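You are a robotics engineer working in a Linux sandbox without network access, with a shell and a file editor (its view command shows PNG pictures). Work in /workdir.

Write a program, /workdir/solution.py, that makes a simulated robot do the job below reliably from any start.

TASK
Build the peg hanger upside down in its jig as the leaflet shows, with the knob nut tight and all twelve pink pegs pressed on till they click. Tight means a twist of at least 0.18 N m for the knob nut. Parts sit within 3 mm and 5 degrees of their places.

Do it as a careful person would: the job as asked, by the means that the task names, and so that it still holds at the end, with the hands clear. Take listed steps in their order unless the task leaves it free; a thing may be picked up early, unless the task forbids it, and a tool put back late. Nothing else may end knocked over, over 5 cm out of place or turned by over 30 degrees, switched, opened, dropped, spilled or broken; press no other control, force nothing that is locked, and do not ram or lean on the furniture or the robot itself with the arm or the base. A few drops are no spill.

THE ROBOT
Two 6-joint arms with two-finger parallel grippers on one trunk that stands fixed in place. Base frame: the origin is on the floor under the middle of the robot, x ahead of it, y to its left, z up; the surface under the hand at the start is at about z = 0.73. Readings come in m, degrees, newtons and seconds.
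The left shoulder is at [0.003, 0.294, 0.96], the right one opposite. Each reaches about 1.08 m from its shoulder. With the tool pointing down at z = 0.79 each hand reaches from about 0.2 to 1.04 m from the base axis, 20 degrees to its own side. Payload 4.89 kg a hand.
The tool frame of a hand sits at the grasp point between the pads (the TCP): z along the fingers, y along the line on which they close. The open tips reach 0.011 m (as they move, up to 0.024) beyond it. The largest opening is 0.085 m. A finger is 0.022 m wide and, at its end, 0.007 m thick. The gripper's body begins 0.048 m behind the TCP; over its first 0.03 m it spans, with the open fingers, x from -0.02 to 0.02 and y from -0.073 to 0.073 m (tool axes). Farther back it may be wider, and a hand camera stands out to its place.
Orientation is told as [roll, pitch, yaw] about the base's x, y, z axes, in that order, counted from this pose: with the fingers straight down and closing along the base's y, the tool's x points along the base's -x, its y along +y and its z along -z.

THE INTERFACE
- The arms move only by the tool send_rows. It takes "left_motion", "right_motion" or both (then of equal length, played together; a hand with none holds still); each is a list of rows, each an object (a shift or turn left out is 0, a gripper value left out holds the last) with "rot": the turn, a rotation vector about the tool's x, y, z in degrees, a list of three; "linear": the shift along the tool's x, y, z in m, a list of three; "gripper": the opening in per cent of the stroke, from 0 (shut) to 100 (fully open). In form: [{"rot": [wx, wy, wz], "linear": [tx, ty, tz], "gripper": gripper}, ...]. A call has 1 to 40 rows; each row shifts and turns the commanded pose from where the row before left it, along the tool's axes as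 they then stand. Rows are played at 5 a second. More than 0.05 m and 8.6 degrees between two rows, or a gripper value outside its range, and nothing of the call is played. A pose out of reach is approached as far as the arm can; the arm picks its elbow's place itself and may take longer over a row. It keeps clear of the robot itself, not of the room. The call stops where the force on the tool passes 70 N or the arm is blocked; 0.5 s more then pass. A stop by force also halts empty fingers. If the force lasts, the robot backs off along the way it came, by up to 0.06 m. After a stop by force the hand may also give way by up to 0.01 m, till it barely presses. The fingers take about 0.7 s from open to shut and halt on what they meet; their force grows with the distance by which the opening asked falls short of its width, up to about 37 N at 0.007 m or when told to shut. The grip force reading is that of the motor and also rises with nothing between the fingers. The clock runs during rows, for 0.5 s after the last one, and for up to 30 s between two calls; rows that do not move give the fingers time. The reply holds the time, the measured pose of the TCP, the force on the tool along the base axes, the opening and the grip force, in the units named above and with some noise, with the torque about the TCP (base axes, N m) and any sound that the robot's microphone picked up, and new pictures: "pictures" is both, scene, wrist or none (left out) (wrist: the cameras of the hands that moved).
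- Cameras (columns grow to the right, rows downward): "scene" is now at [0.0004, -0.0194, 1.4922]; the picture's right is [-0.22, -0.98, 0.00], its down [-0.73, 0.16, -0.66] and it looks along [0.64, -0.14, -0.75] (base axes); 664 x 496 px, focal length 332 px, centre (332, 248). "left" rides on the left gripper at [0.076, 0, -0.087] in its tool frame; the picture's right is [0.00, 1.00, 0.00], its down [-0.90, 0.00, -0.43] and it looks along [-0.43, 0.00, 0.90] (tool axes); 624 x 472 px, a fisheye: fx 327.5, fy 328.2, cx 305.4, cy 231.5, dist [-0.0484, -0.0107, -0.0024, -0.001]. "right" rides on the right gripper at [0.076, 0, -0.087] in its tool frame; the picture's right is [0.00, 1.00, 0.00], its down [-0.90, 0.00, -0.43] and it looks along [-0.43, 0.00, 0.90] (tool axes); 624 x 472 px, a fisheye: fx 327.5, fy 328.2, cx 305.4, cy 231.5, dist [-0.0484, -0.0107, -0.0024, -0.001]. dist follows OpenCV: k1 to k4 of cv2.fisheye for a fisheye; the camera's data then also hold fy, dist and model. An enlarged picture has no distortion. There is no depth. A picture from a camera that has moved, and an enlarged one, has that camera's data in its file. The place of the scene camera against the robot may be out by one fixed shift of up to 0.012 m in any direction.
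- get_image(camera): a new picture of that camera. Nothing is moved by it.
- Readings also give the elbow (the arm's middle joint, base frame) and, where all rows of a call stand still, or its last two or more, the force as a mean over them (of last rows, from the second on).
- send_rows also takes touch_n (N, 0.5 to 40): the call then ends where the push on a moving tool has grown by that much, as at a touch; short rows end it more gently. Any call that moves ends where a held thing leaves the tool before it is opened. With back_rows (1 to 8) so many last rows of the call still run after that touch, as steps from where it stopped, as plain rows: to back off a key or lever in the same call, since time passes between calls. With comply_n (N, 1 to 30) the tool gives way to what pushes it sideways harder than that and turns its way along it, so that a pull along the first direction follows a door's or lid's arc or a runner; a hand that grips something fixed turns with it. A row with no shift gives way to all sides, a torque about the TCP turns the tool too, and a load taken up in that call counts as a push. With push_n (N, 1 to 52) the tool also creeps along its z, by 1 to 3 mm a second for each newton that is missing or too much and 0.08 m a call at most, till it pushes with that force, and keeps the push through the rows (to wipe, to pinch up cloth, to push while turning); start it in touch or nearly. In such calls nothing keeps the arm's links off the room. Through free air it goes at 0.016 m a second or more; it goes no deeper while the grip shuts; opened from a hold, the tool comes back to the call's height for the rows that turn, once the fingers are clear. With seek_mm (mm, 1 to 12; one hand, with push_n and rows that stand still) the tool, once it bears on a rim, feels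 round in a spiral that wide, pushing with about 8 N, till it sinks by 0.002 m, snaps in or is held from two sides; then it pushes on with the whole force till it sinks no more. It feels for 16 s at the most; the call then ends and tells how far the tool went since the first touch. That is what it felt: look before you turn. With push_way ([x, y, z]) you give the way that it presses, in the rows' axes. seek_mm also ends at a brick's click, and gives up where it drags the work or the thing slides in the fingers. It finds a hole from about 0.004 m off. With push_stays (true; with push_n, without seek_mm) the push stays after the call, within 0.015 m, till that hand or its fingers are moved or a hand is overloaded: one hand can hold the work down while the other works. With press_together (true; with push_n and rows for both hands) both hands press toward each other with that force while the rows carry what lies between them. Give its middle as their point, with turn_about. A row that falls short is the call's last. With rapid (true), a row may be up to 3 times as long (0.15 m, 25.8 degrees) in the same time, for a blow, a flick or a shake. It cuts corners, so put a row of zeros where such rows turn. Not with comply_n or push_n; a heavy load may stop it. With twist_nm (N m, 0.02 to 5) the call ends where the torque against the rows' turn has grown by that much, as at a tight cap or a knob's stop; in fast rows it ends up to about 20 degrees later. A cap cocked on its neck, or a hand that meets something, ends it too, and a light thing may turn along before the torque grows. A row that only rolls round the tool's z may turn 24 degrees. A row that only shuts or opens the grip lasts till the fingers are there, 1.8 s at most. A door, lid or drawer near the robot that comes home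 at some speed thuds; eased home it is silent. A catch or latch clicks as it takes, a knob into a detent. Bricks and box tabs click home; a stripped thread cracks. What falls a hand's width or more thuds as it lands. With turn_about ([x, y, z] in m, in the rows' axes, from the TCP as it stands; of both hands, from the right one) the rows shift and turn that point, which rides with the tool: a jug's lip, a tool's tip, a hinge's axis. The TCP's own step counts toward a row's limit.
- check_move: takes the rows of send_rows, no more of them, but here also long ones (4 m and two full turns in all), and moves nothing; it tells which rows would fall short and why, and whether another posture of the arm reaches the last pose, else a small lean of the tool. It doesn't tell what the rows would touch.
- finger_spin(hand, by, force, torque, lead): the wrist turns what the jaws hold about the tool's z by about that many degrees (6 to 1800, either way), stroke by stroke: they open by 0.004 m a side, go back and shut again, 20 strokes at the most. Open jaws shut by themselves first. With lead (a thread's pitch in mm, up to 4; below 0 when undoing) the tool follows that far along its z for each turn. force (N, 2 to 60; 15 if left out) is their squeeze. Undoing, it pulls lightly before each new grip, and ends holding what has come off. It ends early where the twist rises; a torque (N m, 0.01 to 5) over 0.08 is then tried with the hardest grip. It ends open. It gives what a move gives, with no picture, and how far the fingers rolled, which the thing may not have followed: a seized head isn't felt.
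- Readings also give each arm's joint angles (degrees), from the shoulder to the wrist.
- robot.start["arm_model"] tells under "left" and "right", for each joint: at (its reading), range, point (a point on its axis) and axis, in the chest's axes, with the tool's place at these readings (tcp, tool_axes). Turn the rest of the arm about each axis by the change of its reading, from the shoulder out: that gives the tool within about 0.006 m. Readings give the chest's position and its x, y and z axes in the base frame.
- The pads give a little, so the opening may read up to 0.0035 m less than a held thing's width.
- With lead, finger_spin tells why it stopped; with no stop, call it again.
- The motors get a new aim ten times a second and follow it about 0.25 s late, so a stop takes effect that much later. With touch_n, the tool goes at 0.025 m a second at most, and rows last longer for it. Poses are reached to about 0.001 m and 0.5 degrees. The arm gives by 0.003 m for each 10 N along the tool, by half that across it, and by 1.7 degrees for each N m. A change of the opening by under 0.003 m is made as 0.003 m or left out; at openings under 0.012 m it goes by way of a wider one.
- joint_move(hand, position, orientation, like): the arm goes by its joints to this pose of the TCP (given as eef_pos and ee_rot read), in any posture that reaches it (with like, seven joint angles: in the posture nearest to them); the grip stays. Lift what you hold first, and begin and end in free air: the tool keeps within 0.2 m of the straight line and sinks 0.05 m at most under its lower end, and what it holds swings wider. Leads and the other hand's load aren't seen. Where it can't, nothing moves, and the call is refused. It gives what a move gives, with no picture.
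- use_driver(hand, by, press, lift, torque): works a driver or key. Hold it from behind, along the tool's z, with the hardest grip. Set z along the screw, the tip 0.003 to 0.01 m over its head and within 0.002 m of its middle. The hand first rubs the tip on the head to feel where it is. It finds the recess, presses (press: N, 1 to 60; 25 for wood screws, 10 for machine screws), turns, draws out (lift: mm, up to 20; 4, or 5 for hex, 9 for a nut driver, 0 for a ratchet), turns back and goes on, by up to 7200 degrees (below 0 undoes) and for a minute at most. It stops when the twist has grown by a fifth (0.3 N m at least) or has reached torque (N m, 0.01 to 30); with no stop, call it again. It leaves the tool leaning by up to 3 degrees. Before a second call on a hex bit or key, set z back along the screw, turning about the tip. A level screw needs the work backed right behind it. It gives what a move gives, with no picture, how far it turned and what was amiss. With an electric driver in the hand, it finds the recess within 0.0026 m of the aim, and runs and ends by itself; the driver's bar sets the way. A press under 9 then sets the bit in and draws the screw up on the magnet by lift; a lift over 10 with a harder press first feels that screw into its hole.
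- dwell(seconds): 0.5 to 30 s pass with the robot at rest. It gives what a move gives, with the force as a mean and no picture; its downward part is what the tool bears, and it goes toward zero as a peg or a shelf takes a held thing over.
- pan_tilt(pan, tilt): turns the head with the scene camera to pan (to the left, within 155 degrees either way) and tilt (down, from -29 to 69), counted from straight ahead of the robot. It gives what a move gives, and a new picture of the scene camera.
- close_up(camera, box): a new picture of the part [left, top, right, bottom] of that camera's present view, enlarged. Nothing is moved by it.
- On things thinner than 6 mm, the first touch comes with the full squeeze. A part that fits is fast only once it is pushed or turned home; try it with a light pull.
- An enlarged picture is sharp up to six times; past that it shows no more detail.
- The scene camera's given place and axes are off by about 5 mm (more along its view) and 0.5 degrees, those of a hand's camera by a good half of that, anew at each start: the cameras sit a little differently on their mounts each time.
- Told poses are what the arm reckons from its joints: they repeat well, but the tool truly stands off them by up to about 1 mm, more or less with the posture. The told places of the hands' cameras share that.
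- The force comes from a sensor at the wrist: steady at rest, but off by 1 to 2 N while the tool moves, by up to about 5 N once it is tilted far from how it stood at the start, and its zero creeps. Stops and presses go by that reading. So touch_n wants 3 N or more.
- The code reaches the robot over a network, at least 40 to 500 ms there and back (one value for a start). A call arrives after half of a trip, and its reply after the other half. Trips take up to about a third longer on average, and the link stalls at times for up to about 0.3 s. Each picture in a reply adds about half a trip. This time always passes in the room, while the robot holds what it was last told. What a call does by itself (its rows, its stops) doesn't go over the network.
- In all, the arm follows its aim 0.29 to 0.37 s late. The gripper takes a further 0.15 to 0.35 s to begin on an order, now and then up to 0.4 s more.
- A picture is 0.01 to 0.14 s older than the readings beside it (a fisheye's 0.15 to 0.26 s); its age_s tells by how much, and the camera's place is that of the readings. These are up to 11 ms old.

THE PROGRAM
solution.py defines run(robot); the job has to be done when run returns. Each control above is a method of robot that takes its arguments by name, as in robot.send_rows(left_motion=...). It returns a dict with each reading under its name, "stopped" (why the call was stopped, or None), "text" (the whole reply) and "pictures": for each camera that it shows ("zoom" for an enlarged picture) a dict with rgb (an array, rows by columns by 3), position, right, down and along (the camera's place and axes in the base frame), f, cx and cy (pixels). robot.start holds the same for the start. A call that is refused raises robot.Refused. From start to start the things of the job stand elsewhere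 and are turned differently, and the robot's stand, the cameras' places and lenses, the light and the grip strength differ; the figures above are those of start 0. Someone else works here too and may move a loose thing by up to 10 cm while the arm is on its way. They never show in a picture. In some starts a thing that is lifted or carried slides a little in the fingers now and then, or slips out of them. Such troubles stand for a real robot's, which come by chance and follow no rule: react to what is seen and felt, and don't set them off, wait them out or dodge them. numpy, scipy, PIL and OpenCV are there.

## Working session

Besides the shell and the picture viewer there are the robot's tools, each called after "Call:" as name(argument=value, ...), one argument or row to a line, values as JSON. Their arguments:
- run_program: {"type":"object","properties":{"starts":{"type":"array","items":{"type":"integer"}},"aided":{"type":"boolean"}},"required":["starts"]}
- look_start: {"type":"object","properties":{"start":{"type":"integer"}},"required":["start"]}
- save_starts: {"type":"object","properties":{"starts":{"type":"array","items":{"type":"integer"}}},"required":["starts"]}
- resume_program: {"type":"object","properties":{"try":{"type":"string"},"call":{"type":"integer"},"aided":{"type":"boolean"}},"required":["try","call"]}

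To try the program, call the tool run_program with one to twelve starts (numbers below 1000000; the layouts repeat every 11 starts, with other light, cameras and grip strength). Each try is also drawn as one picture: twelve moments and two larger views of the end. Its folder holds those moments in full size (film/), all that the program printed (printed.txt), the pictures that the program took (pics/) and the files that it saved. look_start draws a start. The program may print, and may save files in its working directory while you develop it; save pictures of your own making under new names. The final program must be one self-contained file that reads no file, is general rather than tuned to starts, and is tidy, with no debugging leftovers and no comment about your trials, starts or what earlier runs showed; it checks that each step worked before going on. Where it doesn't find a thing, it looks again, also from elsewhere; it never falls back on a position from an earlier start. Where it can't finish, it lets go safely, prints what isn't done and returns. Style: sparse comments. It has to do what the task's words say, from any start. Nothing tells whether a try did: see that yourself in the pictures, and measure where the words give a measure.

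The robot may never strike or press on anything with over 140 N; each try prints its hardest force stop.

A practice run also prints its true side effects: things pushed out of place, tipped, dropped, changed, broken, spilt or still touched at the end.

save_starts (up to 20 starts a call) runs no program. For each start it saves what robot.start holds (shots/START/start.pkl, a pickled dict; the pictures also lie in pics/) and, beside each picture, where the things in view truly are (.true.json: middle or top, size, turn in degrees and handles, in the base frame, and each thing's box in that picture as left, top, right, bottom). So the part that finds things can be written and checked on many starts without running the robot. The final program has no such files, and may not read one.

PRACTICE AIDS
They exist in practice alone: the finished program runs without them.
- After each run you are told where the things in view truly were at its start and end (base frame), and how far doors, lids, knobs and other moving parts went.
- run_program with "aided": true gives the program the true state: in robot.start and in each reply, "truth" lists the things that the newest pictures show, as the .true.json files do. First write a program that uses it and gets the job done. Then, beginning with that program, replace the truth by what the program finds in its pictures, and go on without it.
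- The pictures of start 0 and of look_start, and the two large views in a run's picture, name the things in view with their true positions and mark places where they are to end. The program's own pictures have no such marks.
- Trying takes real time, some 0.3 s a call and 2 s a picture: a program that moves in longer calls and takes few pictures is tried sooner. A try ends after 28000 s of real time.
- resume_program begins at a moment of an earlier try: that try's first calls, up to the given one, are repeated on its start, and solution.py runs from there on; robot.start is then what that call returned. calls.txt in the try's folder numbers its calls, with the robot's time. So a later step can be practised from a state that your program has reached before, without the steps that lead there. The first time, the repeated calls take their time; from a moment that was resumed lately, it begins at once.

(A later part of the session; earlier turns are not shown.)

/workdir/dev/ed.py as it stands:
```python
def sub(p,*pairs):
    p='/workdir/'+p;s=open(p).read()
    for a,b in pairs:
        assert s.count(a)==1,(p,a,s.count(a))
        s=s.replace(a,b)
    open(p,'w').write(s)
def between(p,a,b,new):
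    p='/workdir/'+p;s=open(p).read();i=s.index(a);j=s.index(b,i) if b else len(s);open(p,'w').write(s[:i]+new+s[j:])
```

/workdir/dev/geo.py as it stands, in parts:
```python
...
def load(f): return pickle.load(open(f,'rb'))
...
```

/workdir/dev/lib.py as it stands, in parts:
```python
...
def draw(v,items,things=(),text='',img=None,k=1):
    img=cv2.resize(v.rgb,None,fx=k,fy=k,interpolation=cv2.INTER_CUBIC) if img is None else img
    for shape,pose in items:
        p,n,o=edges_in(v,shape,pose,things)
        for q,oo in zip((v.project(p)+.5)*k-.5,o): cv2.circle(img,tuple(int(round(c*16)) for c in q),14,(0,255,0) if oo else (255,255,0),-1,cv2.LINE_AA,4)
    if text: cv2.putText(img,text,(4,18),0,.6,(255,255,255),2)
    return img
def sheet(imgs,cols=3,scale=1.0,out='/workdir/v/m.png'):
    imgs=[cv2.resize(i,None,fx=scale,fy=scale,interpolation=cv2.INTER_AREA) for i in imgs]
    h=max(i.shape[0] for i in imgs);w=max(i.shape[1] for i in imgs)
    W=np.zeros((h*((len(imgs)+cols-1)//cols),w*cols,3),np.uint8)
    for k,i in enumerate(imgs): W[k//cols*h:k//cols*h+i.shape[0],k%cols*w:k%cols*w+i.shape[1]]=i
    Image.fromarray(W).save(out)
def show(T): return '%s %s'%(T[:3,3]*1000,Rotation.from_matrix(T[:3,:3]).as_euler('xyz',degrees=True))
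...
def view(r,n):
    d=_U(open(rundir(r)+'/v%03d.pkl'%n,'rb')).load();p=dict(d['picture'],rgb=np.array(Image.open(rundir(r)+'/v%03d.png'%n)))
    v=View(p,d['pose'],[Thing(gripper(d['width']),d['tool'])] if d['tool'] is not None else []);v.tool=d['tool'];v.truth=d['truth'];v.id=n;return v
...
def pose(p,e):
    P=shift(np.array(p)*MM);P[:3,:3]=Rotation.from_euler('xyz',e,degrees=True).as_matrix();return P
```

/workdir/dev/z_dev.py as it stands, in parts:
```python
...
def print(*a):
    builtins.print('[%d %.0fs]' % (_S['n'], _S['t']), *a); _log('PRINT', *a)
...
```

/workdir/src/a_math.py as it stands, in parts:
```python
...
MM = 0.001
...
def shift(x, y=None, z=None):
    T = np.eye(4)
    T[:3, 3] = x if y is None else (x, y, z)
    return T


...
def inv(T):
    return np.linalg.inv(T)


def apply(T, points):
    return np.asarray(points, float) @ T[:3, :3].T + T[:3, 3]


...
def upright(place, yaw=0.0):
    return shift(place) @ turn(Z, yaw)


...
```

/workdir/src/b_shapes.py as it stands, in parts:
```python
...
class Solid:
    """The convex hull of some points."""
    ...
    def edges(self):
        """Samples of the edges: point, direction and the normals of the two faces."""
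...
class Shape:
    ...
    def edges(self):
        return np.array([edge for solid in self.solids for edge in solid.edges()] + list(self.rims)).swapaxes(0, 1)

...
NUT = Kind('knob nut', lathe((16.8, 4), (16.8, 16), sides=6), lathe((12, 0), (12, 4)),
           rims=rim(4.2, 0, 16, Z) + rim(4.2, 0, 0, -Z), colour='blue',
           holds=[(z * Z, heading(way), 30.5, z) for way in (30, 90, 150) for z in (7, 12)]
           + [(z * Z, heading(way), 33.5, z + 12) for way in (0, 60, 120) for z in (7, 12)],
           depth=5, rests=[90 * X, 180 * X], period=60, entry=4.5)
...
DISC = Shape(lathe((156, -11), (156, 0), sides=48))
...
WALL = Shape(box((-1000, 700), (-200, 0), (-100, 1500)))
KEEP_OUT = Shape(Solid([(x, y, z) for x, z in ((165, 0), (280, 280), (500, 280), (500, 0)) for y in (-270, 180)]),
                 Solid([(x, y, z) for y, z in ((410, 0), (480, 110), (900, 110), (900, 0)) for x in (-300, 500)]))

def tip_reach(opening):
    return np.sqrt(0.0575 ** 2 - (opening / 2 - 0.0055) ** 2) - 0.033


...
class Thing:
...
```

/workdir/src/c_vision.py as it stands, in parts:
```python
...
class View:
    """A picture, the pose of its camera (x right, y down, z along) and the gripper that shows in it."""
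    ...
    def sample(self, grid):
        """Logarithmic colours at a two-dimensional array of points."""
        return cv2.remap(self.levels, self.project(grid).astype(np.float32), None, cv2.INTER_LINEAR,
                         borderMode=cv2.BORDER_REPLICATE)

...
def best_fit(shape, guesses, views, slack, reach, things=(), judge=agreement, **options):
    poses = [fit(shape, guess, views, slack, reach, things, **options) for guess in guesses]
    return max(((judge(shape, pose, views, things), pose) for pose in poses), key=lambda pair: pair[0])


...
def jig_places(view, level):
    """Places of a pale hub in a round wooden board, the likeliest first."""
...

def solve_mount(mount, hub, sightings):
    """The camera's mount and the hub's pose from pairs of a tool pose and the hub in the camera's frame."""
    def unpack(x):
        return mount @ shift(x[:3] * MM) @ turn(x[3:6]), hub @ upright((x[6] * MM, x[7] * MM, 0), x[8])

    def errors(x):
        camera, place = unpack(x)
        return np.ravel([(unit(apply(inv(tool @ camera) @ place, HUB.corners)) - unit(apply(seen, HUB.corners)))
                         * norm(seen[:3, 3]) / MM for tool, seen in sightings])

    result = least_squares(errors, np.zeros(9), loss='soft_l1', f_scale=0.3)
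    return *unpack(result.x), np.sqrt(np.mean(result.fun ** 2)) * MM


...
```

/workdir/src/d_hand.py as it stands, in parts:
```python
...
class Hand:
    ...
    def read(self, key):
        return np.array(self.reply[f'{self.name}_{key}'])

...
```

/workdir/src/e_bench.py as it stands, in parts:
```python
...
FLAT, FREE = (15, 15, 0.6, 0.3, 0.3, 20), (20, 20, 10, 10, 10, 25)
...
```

View /workdir/v/m.png

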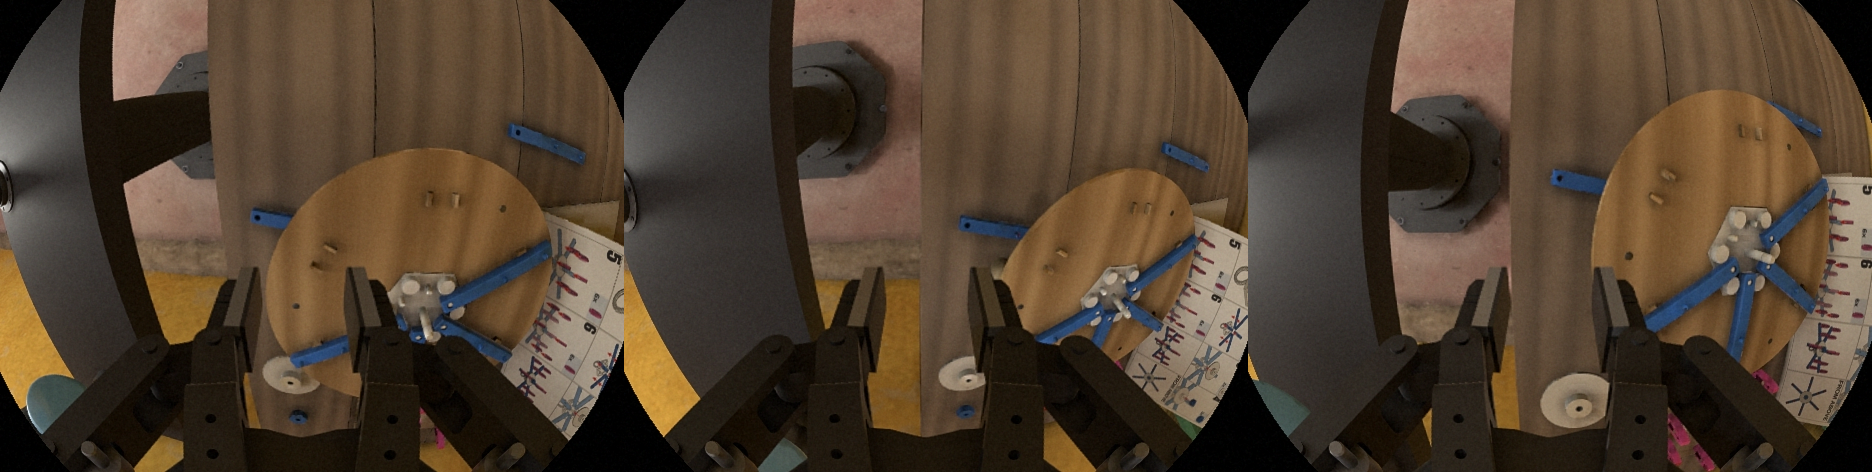

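```bash
cd /workdir && cat > /tmp/e.py <<'E'
exec(open('/workdir/dev/ed.py').read())
between('src/b_shapes.py',"KEEP_OUT = ","\n\ndef tip_reach",'''NEIGHBOUR = Shape(Solid([(x, y, z) for y, z in ((410, 0), (480, 110), (900, 110), (900, 0)) for x in (-300, 500)]))
LEAFLET = Shape(Solid([(x, y, z) for x, z in ((0, 4), (170, 247), (171, 247), (1, 4)) for y in (-210, 210)]),
                colour='white')
EASEL = Shape(Solid([(x, y, z) for x, z in ((-10, 0), (170, 257), (200, 257), (200, 0)) for y in (-218, 218)]))
''')
sub('src/c_vision.py',('''def solve_mount(''','''def leaflet_place(view, bench):
    """The pose behind the jig at which the leaflet's outline best parts pale from dark."""
    spokes = LEAFLET.edges[0][::40] - LEAFLET.centre
    poses = [bench @ upright((x, y, 0), yaw) for x, y, yaw
             in product(np.arange(0.1, 0.4, 0.015), np.arange(-0.3, 0.3, 0.015), range(-32, 33, 4))]
    inside, outside = (view.sample(np.array([apply(pose, LEAFLET.centre + scale * spokes) for pose in poses]))
                       for scale in (0.92, 1.08))
    return poses[np.clip(inside - outside, -0.6, 0.6)[..., 2].mean(1).argmax()]


def solve_mount('''))
E
python3 /tmp/e.py; cat > /tmp/a.py <<'E'
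exec(open('/workdir/dev/lib.py').read())
ims=[]
for s in range(31):
    d=pickle.load(open(f'/workdir/shots/{s}/start.pkl','rb'))
    class R: start=d
    v=View(d['pictures']['scene'],blockers=[Hand(R,n).body for n in('left','right')])
    t=time.time()
    P=leaflet_place(v,shift(jig_places(v,0.81)[0]-0.08*Z))
    sc,Q=best_fit(LEAFLET,[P],[v],FLAT,14*MM)
    print(s,round(sc,2),show(Q),show(inv(P)@Q),round(time.time()-t,1))
    if s<8: ims.append(draw(v,[(LEAFLET,Q)])[40:300,200:450])
sheet(ims,4,1.5)
E
python3 /tmp/a.py
```

```text
0 0.68 [ 742.7  -166.52  732.84] [-1.78 -0.39  4.14] [ 5.3  -3.29  2.84] [-1.78 -0.39 -3.86] 0.7
1 0.75 [ 738.27 -284.57  732.22] [-3.01 -0.36  2.85] [-10.53   3.17   2.22] [-3.01 -0.36 -1.15] 0.7
2 0.75 [ 699.08 -354.15  728.78] [-2.36 -0.29 -3.13] [-4.41 -7.48 -1.22] [-2.36 -0.29  0.87] 0.7
3 0.72 [ 742.76 -221.16  730.14] [-2.73 -1.08  9.76] [  3.73 -10.16   0.14] [-2.73 -1.08 -2.24] 0.7
4 0.86 [ 786.15 -300.    731.13] [-2.51 -1.07 -5.8 ] [-5.39  7.64  1.13] [-2.51 -1.07 -1.8 ] 0.7
5 0.69 [ 746.22 -243.54  730.86] [ -1.1   -0.95 -14.  ] [ 11.84 -11.33   0.86] [-1.1  -0.95 -2.  ] 0.7
6 0.79 [ 707.39 -264.57  731.61] [-1.49 -0.57  5.56] [-5.61 -1.57  1.61] [-1.49 -0.57  5.56] 0.7
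7 0.52 [ 757.94 -173.91  729.58] [ 0.48 -0.85 -4.87] [-11.54  -7.74  -0.42] [ 0.48 -0.85 -0.87] 0.7
8 0.6 [ 707.37 -209.81  730.11] [-0.07 -0.66 -5.16] [ -7.18 -10.92   0.11] [-0.07 -0.66  2.84] 0.7
9 0.92 [ 747.51 -188.42  736.13] [ 0.61 -0.2   0.64] [-10.49   5.58   6.13] [ 0.61 -0.2   0.64] 0.7
10 0.75 [ 724.97 -301.91  730.63] [-3.03 -0.96  3.23] [-6.03 -5.91  0.63] [-3.03 -0.96  3.23] 0.6
11 0.81 [ 718.31 -200.18  732.61] [-1.26 -0.37  9.81] [-14.73   7.94   2.61] [-1.26 -0.37  1.81] 0.7
12 0.82 [ 701.37 -276.54  729.73] [-0.74 -1.06  6.52] [-8.5   2.05 -0.27] [-0.74 -1.06  2.52] 0.7
13 0.61 [ 712.94 -337.62  732.5 ] [-2.18 -0.59 -7.04] [ -3.55 -18.29   2.5 ] [-2.18 -0.59  0.96] 0.7
14 0.63 [ 748.06 -225.09  728.15] [-1.94 -1.82  7.94] [ 3.03  4.37 -1.85] [-1.94 -1.82 -4.06] 0.8
15 0.83 [ 801.23 -302.76  728.93] [-2.93 -2.06 -6.58] [ 6.84  5.73 -1.07] [-2.93 -2.06 -2.58] 0.7
16 0.71 [ 748.36 -243.89  730.1 ] [ -0.    -0.89 -11.13] [  2.26 -13.72   0.1 ] [-0.   -0.89  0.87] 0.7
17 0.68 [ 718.96 -259.21  730.67] [-2.31 -1.18  0.3 ] [-9.04 -2.21  0.67] [-2.31 -1.18  0.3 ] 0.7
18 0.62 [ 739.41 -160.6   730.65] [ 0.03 -0.65 -5.45] [-9.38 -3.27  0.65] [ 0.03 -0.65 -1.45] 0.7
19 0.63 [ 731.89 -198.79  729.74] [-1.53 -0.7  -7.32] [  1.42 -16.86  -0.26] [-1.53 -0.7   4.68] 0.7
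20 0.49 [ 789.14 -202.29  731.2 ] [-0.08 -0.5  -0.31] [-7.86  3.71  1.2 ] [-0.08 -0.5  -0.31] 0.7
21 0.73 [ 728.07 -301.63  730.2 ] [-2.66 -0.9   4.14] [  4.83 -18.01   0.2 ] [-2.66 -0.9   0.14] 0.7
22 0.84 [ 748.04 -170.1   731.75] [-2.28 -0.47  6.99] [ 1.53 11.84  1.75] [-2.28 -0.47 -5.01] 0.7
23 0.72 [ 727.42 -264.35  731.33] [-2.04  0.1   3.88] [  2.42 -10.35   1.33] [-2.04  0.1   3.88] 0.7
24 0.77 [ 713.8  -345.13  732.35] [-2.5  -0.27 -3.16] [  0.48 -19.25   2.35] [-2.5  -0.27  4.84] 0.7
25 0.73 [ 735.97 -215.91  729.75] [-1.79 -1.44  8.59] [-4.95 -6.28 -0.25] [-1.79 -1.44  0.59] 0.7
26 0.84 [ 779.56 -300.36  727.45] [-1.39 -1.2  -2.7 ] [-5.75  4.25 -2.55] [-1.39 -1.2   1.3 ] 0.7
27 0.77 [ 731.7  -224.58  729.99] [  0.26  -0.55 -10.34] [ 1.43 -3.36 -0.01] [ 0.26 -0.55  1.66] 0.7
28 0.78 [ 726.58 -264.15  730.93] [-2.02 -0.88  3.82] [-4.42 -7.15  0.93] [-2.02 -0.88  3.82] 0.7
29 0.54 [ 748.97 -165.19  729.87] [ 0.91 -0.73 -4.34] [-8.51 -7.8  -0.13] [ 0.91 -0.73 -0.34] 0.7
30 0.61 [ 729.63 -214.81  729.51] [ 0.75 -0.34 -3.35] [ -8.21 -16.11  -0.49] [ 0.75 -0.34  4.65] 0.7
```

View /workdir/v/m.png

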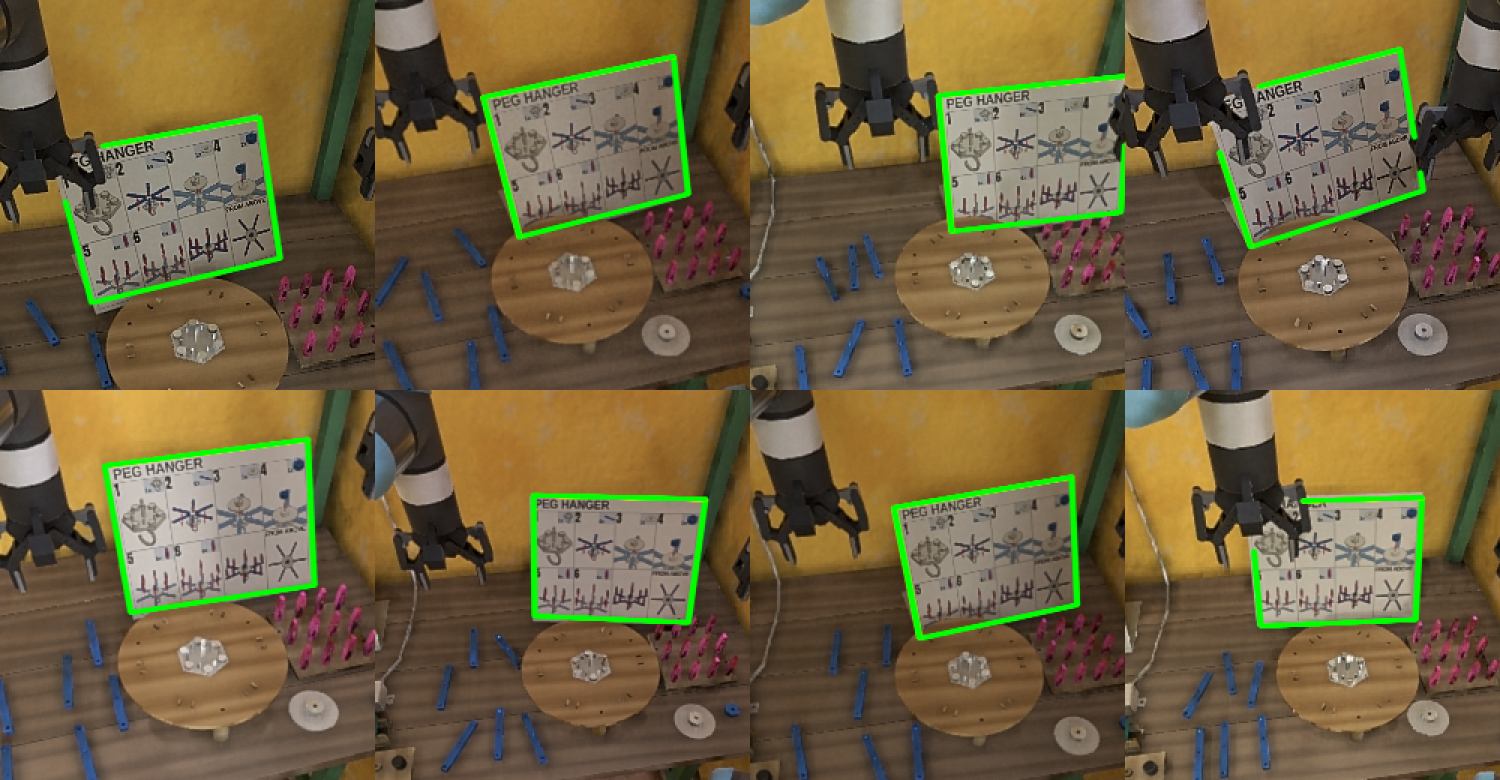

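```bash
cd /workdir && cat > /tmp/a.py <<'E'
exec(open('/workdir/dev/lib.py').read())
D=[]
for s in range(16):
    d=pickle.load(open(f'/workdir/shots/{s}/start.pkl','rb'))
    class R: start=d
    v=View(d['pictures']['scene'],blockers=[Hand(R,n).body for n in('left','right')])
    j=jig_places(v,0.81)[0]
    D.append((v,leaflet_place(v,shift(j-0.08*Z)),[Thing(DISC,shift(j))]))
def sc(W,H,t,pr=False):
    a,b=H*np.sin(np.radians(t)),H*np.cos(np.radians(t))+4
    S=Shape(Solid([(x, y, z) for x, z in ((0, 4), (a,b), (a+1,b), (1, 4)) for y in (-W/2,W/2)]),colour='white')
    r=[best_fit(S,[P],[v],(15,15,.1,.01,.01,20),14*MM,th) for v,P,th in D]
    if pr:
        for x in r: print(round(x[0],2),show(x[1]))
    return np.mean([x[0] for x in r])
best=[]
for t in (20,25,28,30,33,35):
    r=max((sc(W,H,t),W,H,t) for W in (410,420,430) for H in (297,305,315,325));print(r);best.append(r)
sc(*max(best)[1:],True)
E
python3 /tmp/a.py
```

```text
(np.float64(0.7574215744879447), 410, 305, 20)
(np.float64(0.8328214512565217), 420, 305, 25)
(np.float64(0.8760415228054756), 420, 305, 28)
(np.float64(0.8530882532341224), 420, 305, 30)
(np.float64(0.8484386416506025), 430, 305, 33)
(np.float64(0.8365867963275252), 430, 305, 35)
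0.89 [ 732.81 -168.46  730.34] [-0.01  0.   10.4 ]
0.88 [ 722.   -280.38  730.28] [-0.01  0.    7.93]
0.9 [ 678.55 -348.56  729.96] [-0.    0.    1.12]
0.92 [ 725.45 -218.96  729.81] [ 0.   -0.   15.14]
0.93 [ 769.27 -300.26  729.65] [ 0.01 -0.    0.2 ]
0.93 [ 728.29 -235.41  729.65] [  0.    -0.   -11.74]
0.94 [ 694.87 -262.31  729.86] [0.  0.  9.1]
0.86 [ 759.69 -170.02  730.16] [-0.    0.   -4.75]
0.94 [ 688.97 -195.77  730.06] [ 0.   -0.   -4.98]
0.56 [ 752.81 -188.62  729.95] [ 0.    0.   -0.33]
0.93 [ 707.84 -296.71  730.04] [-0.01  0.    8.45]
0.83 [ 709.71 -200.29  729.85] [ 0.01  0.   14.14]
0.84 [ 688.78 -275.42  729.86] [ 0.01  0.   10.63]
0.88 [ 702.43 -338.15  730.1 ] [-0.   0.   0.8]
0.84 [ 728.3  -224.43  730.25] [-0.01  0.   14.13]
0.95 [ 778.83 -302.1   729.82] [0.01 0.   0.22]
```

```bash
cd /workdir && for s in 1 2 3 7; do grep -A4 "seize(Grasp(.* <knob" runs/015_start$s/log.txt | grep " r 1 t" | tail -1 | cut -c1-170; done; n=$(grep -n "^ *tighten(" runs/015_start3/log.txt | cut -d: -f1); sed -n "$n,+34p" runs/015_start3/log.txt | grep -v "travel\|close_up" | cut -c1-420
```

```text
tighten(<knob nut [ 520.1 -140.7  846.5][ 0.   0.  60.4]>)
    #162 r 9  t 392.7 [0.5203, -0.14, 0.9029] [0.1, 0.1, -0.3] F [0.15, 0.23, -0.32] T [-0.06, 0.0, 0.01] w 0.0505 0.1   
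  #163 r 3  t 394.0 [0.5202, -0.1402, 0.8735] [0.1, 0.1, -0.3] F [-0.2, 0.1, -0.1] T [-0.02, -0.01, 0.01] w 0.0505 0.1   
  #164 r finger_spin {'hand': 'right', 'by': 1440, 'lead': 1.25, 'torque': 0.24} t 462.1 [0.5199, -0.1399, 0.8711] [0.4, 0.4, -130.0] F [-0.35, -0.35, 0.03] T [0.05, -0.05, 0.0] w 0.0505 0.1  ['fingers rolled: 1030.0', 'strokes: 7'] {'fingers rolled': 1030.0}
  #165 r 16  t 466.1 [0.5203, -0.1397, 0.8691] [0.0, 0.0, 0.3] F [-0.3, 0.3, -0.1] T [-0.04, -0.03, 0.02] w 0.0505 0.0   
  #166 r finger_spin {'hand': 'right', 'by': 1440, 'lead': 1.25, 'torque': 0.24} t 534.1 [0.5203, -0.1399, 0.8676] [-0.3, 0.5, -129.8] F [-0.24, -0.2, -0.36] T [0.07, -0.04, 0.0] w 0.0489 0.1  ['fingers rolled: 1030.0', 'strokes: 7'] {'fingers rolled': 1030.0}
  #167 r 16  t 538.1 [0.5206, -0.1396, 0.8676] [0.1, 0.1, -0.1] F [-0.2, 0.1, -0.4] T [0.01, -0.02, -0.01] w 0.0489 0.1   
  #168 r finger_spin {'hand': 'right', 'by': 1440, 'lead': 1.25, 'torque': 0.24} t 553.7 [0.5199, -0.14, 0.8674] [0.2, -0.1, -122.7] F [-0.03, 0.07, -0.2] T [0.04, 0.0, 0.0] w 0.0497 0.0 STOP ['fingers rolled: 81.0', 'strokes: 3', 'stopped: the twist at the wrist rose to the torque asked for'] {'fingers rolled': 81.0}
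  #169 r 4  t 555.2 [0.5199, -0.1399, 0.9172] [0.2, -0.1, -122.7] F [-0.2, -0.05, 0.16] T [-0.01, 0.01, -0.01] w 0.0497 0.1   
  examine(right, <knob nut [ 520.1 -140.7  846.5][ 0.   0.  60.4]>)
    best_fit(knob nut, [[ 520.  -140.1  839. ][ 0.   0.  30.1], [ 520.  -140.1  839. ][ 0.   0.  60.1]], [v170]) => [0.9079, [ 520.7 -139.3  840.4][-1.1  0.6 40.1]] (0.1s)
  examine => [ 520.7 -139.3  840.4][-1.1  0.6 40.1] (0.1s)
     off [1.  0.4 1.5][-1.1  0.6 10. ]  TRUE err [0.7 0.9 1.4] tilt 0/1.3
  nip_up(right, <knob nut [ 520.7 -139.3  839. ][ 0.   0.  40.1]>)
      #171 r 24  t 561.1 [0.5198, -0.14, 0.9072] [0.0, 0.0, 40.2] F [-0.17, -0.18, -0.01] T [0.02, 0.0, 0.0] w 0.0497 0.0   
    #172 r 5  t 562.8 [0.5202, -0.1398, 0.8668] [0.0, 0.0, 40.2] F [-0.2, 0.2, 0.3] T [-0.03, -0.03, 0.01] w 0.0497 0.1   
    #173 r 1  t 564.3 [0.5201, -0.1398, 0.8668] [0.0, 0.0, 40.2] F [-0.22, 0.19, 0.58] T [-0.03, -0.01, 0.0] w 0.0335 30.6   
    #174 r 40 {'twist_nm': 0.3} t 565.5 [0.5201, -0.1398, 0.8668] [0.0, 0.0, 37.9] F [-0.4, 0.6, 0.3] T [-0.03, -0.06, -0.27] w 0.0335 30.7 STOP ['stopped in row 3 (right hand): the torque grew by the amount asked; the commanded pose is now the measured one'] 
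    #175 r 1  t 566.8 [0.5202, -0.1398, 0.8668] [0.0, 0.0, 38.5] F [-0.27, 0.16, 0.23] T [-0.03, -0.02, 0.0] w 0.0505 0.0   
    #176 r 2  t 568.0 [0.5199, -0.1399, 0.9172] [-0.1, 0.0, 38.5] F [-0.3, 0.0, -0.3] T [0.02, -0.03, -0.01] w 0.0505 0.0   
  nip_up => True (0.1s)
fill([6])
  fit_part([6])
    approach([6])
      choose([6])
        study(<peg [ 498.  -437.8  742.3][ -5.7  -2.4 -49.2]>)
          aim_camera(right, [ 401.3 -453.9  963.1], [ 499.4 -434.8  773.1])
              #177 r 11  t 570.9 [0.4755, -0.4102, 0.8936] [-7.2, -8.6, 37.9] F [0.31, -0.27, -0.19] T [0.05, 0.04, 0.0] w 0.0505 0.0   
```

```bash
cd /workdir && for s in 1 2 3 7; do grep -A5 "seize(Grasp(.* <knob" runs/015_start$s/log.txt | cut -c1-190 | sed -n '1p;4p'; done; cat > /tmp/a.py <<'E'
exec(open('/workdir/dev/lib.py').read())
v=view('15.3',170);P=pose([520.7,-139.3,840.4],[-1.1,0.6,40.1])
ims=[v.rgb,draw(v,[(NUT,P)])]
ims.append(view('15.3',int(sorted(glob.glob('runs/015_start3/v15*.png'))[-2][-7:-4])).rgb)
sheet(ims,3,0.8)
E
python3 /tmp/a.py
```

```text
    seize(Grasp(right <knob nut [ 433.9 -489.2  729. ][  0.1  -0.1 112.4]> tool [ 432.7 -486.2  755.1][ -0.1 -10.  -67.6] lean 10 open 0.0485 aside [ 0.  0. 22.] -> seat [ 519.1 -140.3  844.
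      #176 r 1  t 391.5 [0.4328, -0.4855, 0.7551] [-0.1, -10.1, -67.6] F [0.18, 0.03, -0.01] T [0.04, 0.02, 0.01] w 0.0336 34.9   
    seize(Grasp(right <knob nut [ 429.9 -485.3  729.7][  -0.1   -0.2 -155.1]> tool [ 427.3 -483.4  755.9][ -0.2 -10.  -35. ] lean 10 open 0.0485 aside [ 0.  0. 22.] -> seat [ 519.8 -140.   8
      #163 r 1  t 388.3 [0.4274, -0.4835, 0.7561] [-0.1, -10.1, -35.2] F [0.45, 0.78, -0.78] T [-0.09, 0.07, -0.01] w 0.0335 37.4   
    seize(Grasp(right <knob nut [ 340.1 -496.8  730. ][ -0.   -0.3 123.4]> tool [ 341.6 -493.9  756.1][  -0.3  -10.  -116.5] lean 10 open 0.0485 aside [ 0.  0. 22.] -> seat [ 520.  -140.1  8
      #150 r 1  t 355.1 [0.3419, -0.494, 0.7563] [-0.2, -10.2, -116.6] F [-0.18, -0.17, 0.24] T [0.07, 0.0, 0.0] w 0.0335 30.6   
    seize(Grasp(right <knob nut [ 338.7 -472.2  730.7][  -0.1   -0.3 -147.2]> tool [ 341.4 -470.5  756.8][ 0.1 10.  32.8] lean 10 open 0.0485 aside [ 0.  0. 22.] -> seat [ 519.8 -139.3  846.
      #151 r 1  t 373.1 [0.3417, -0.4705, 0.7571] [0.1, 9.9, 32.6] F [0.19, 0.46, 0.65] T [-0.08, 0.06, 0.01] w 0.0337 37.6   
```

View /workdir/v/m.png

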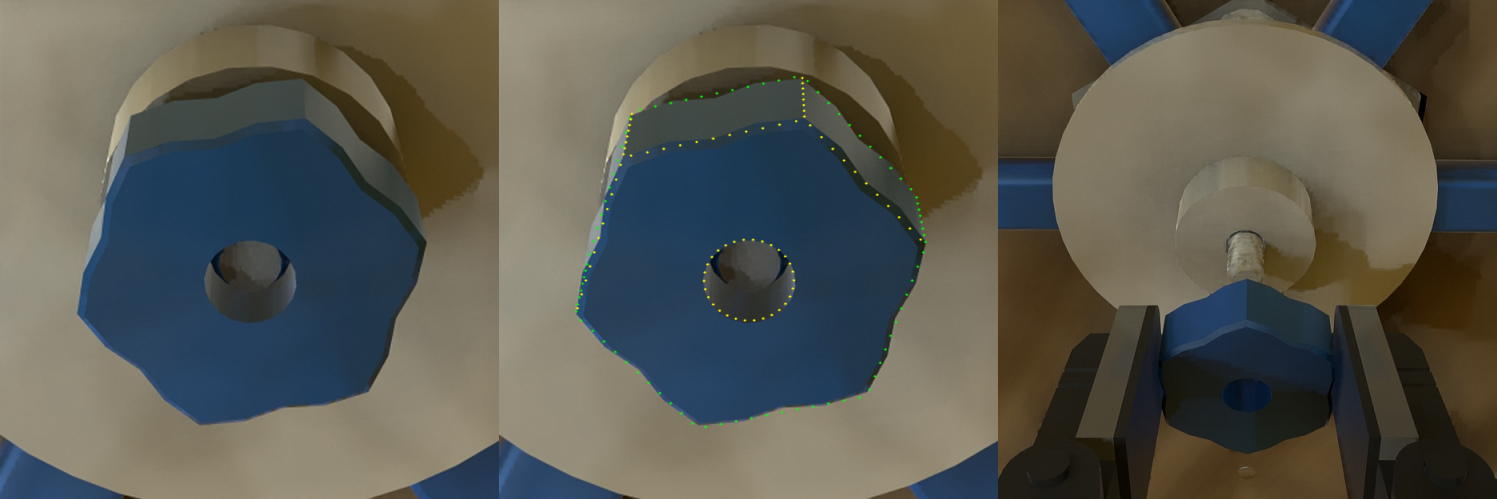

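```bash
cd /workdir && grep -n "KEEP_OUT\|NEIGHBOUR\|EASEL\|LEAFLET" src/*.py | cut -c1-140
```

```text
src/b_shapes.py:143:NEIGHBOUR = Shape(Solid([(x, y, z) for y, z in ((410, 0), (480, 110), (900, 110), (900, 0)) for x in (-300, 500)]))
src/b_shapes.py:144:LEAFLET = Shape(Solid([(x, y, z) for x, z in ((0, 4), (170, 247), (171, 247), (1, 4)) for y in (-210, 210)]),
src/b_shapes.py:146:EASEL = Shape(Solid([(x, y, z) for x, z in ((-10, 0), (170, 257), (200, 257), (200, 0)) for y in (-218, 218)]))
src/c_vision.py:188:    spokes = LEAFLET.edges[0][::40] - LEAFLET.centre
src/c_vision.py:191:    inside, outside = (view.sample(np.array([apply(pose, LEAFLET.centre + scale * spokes) for pose in poses]))
src/e_bench.py:44:                      *(Thing(shape, self.frame) for shape in (LEGS, TOP, KEEP_OUT)),
src/e_bench.py:48:        return [thing for thing in self.things(but) if thing.shape not in (TOP, KEEP_OUT, WALL, FITTINGS)
```

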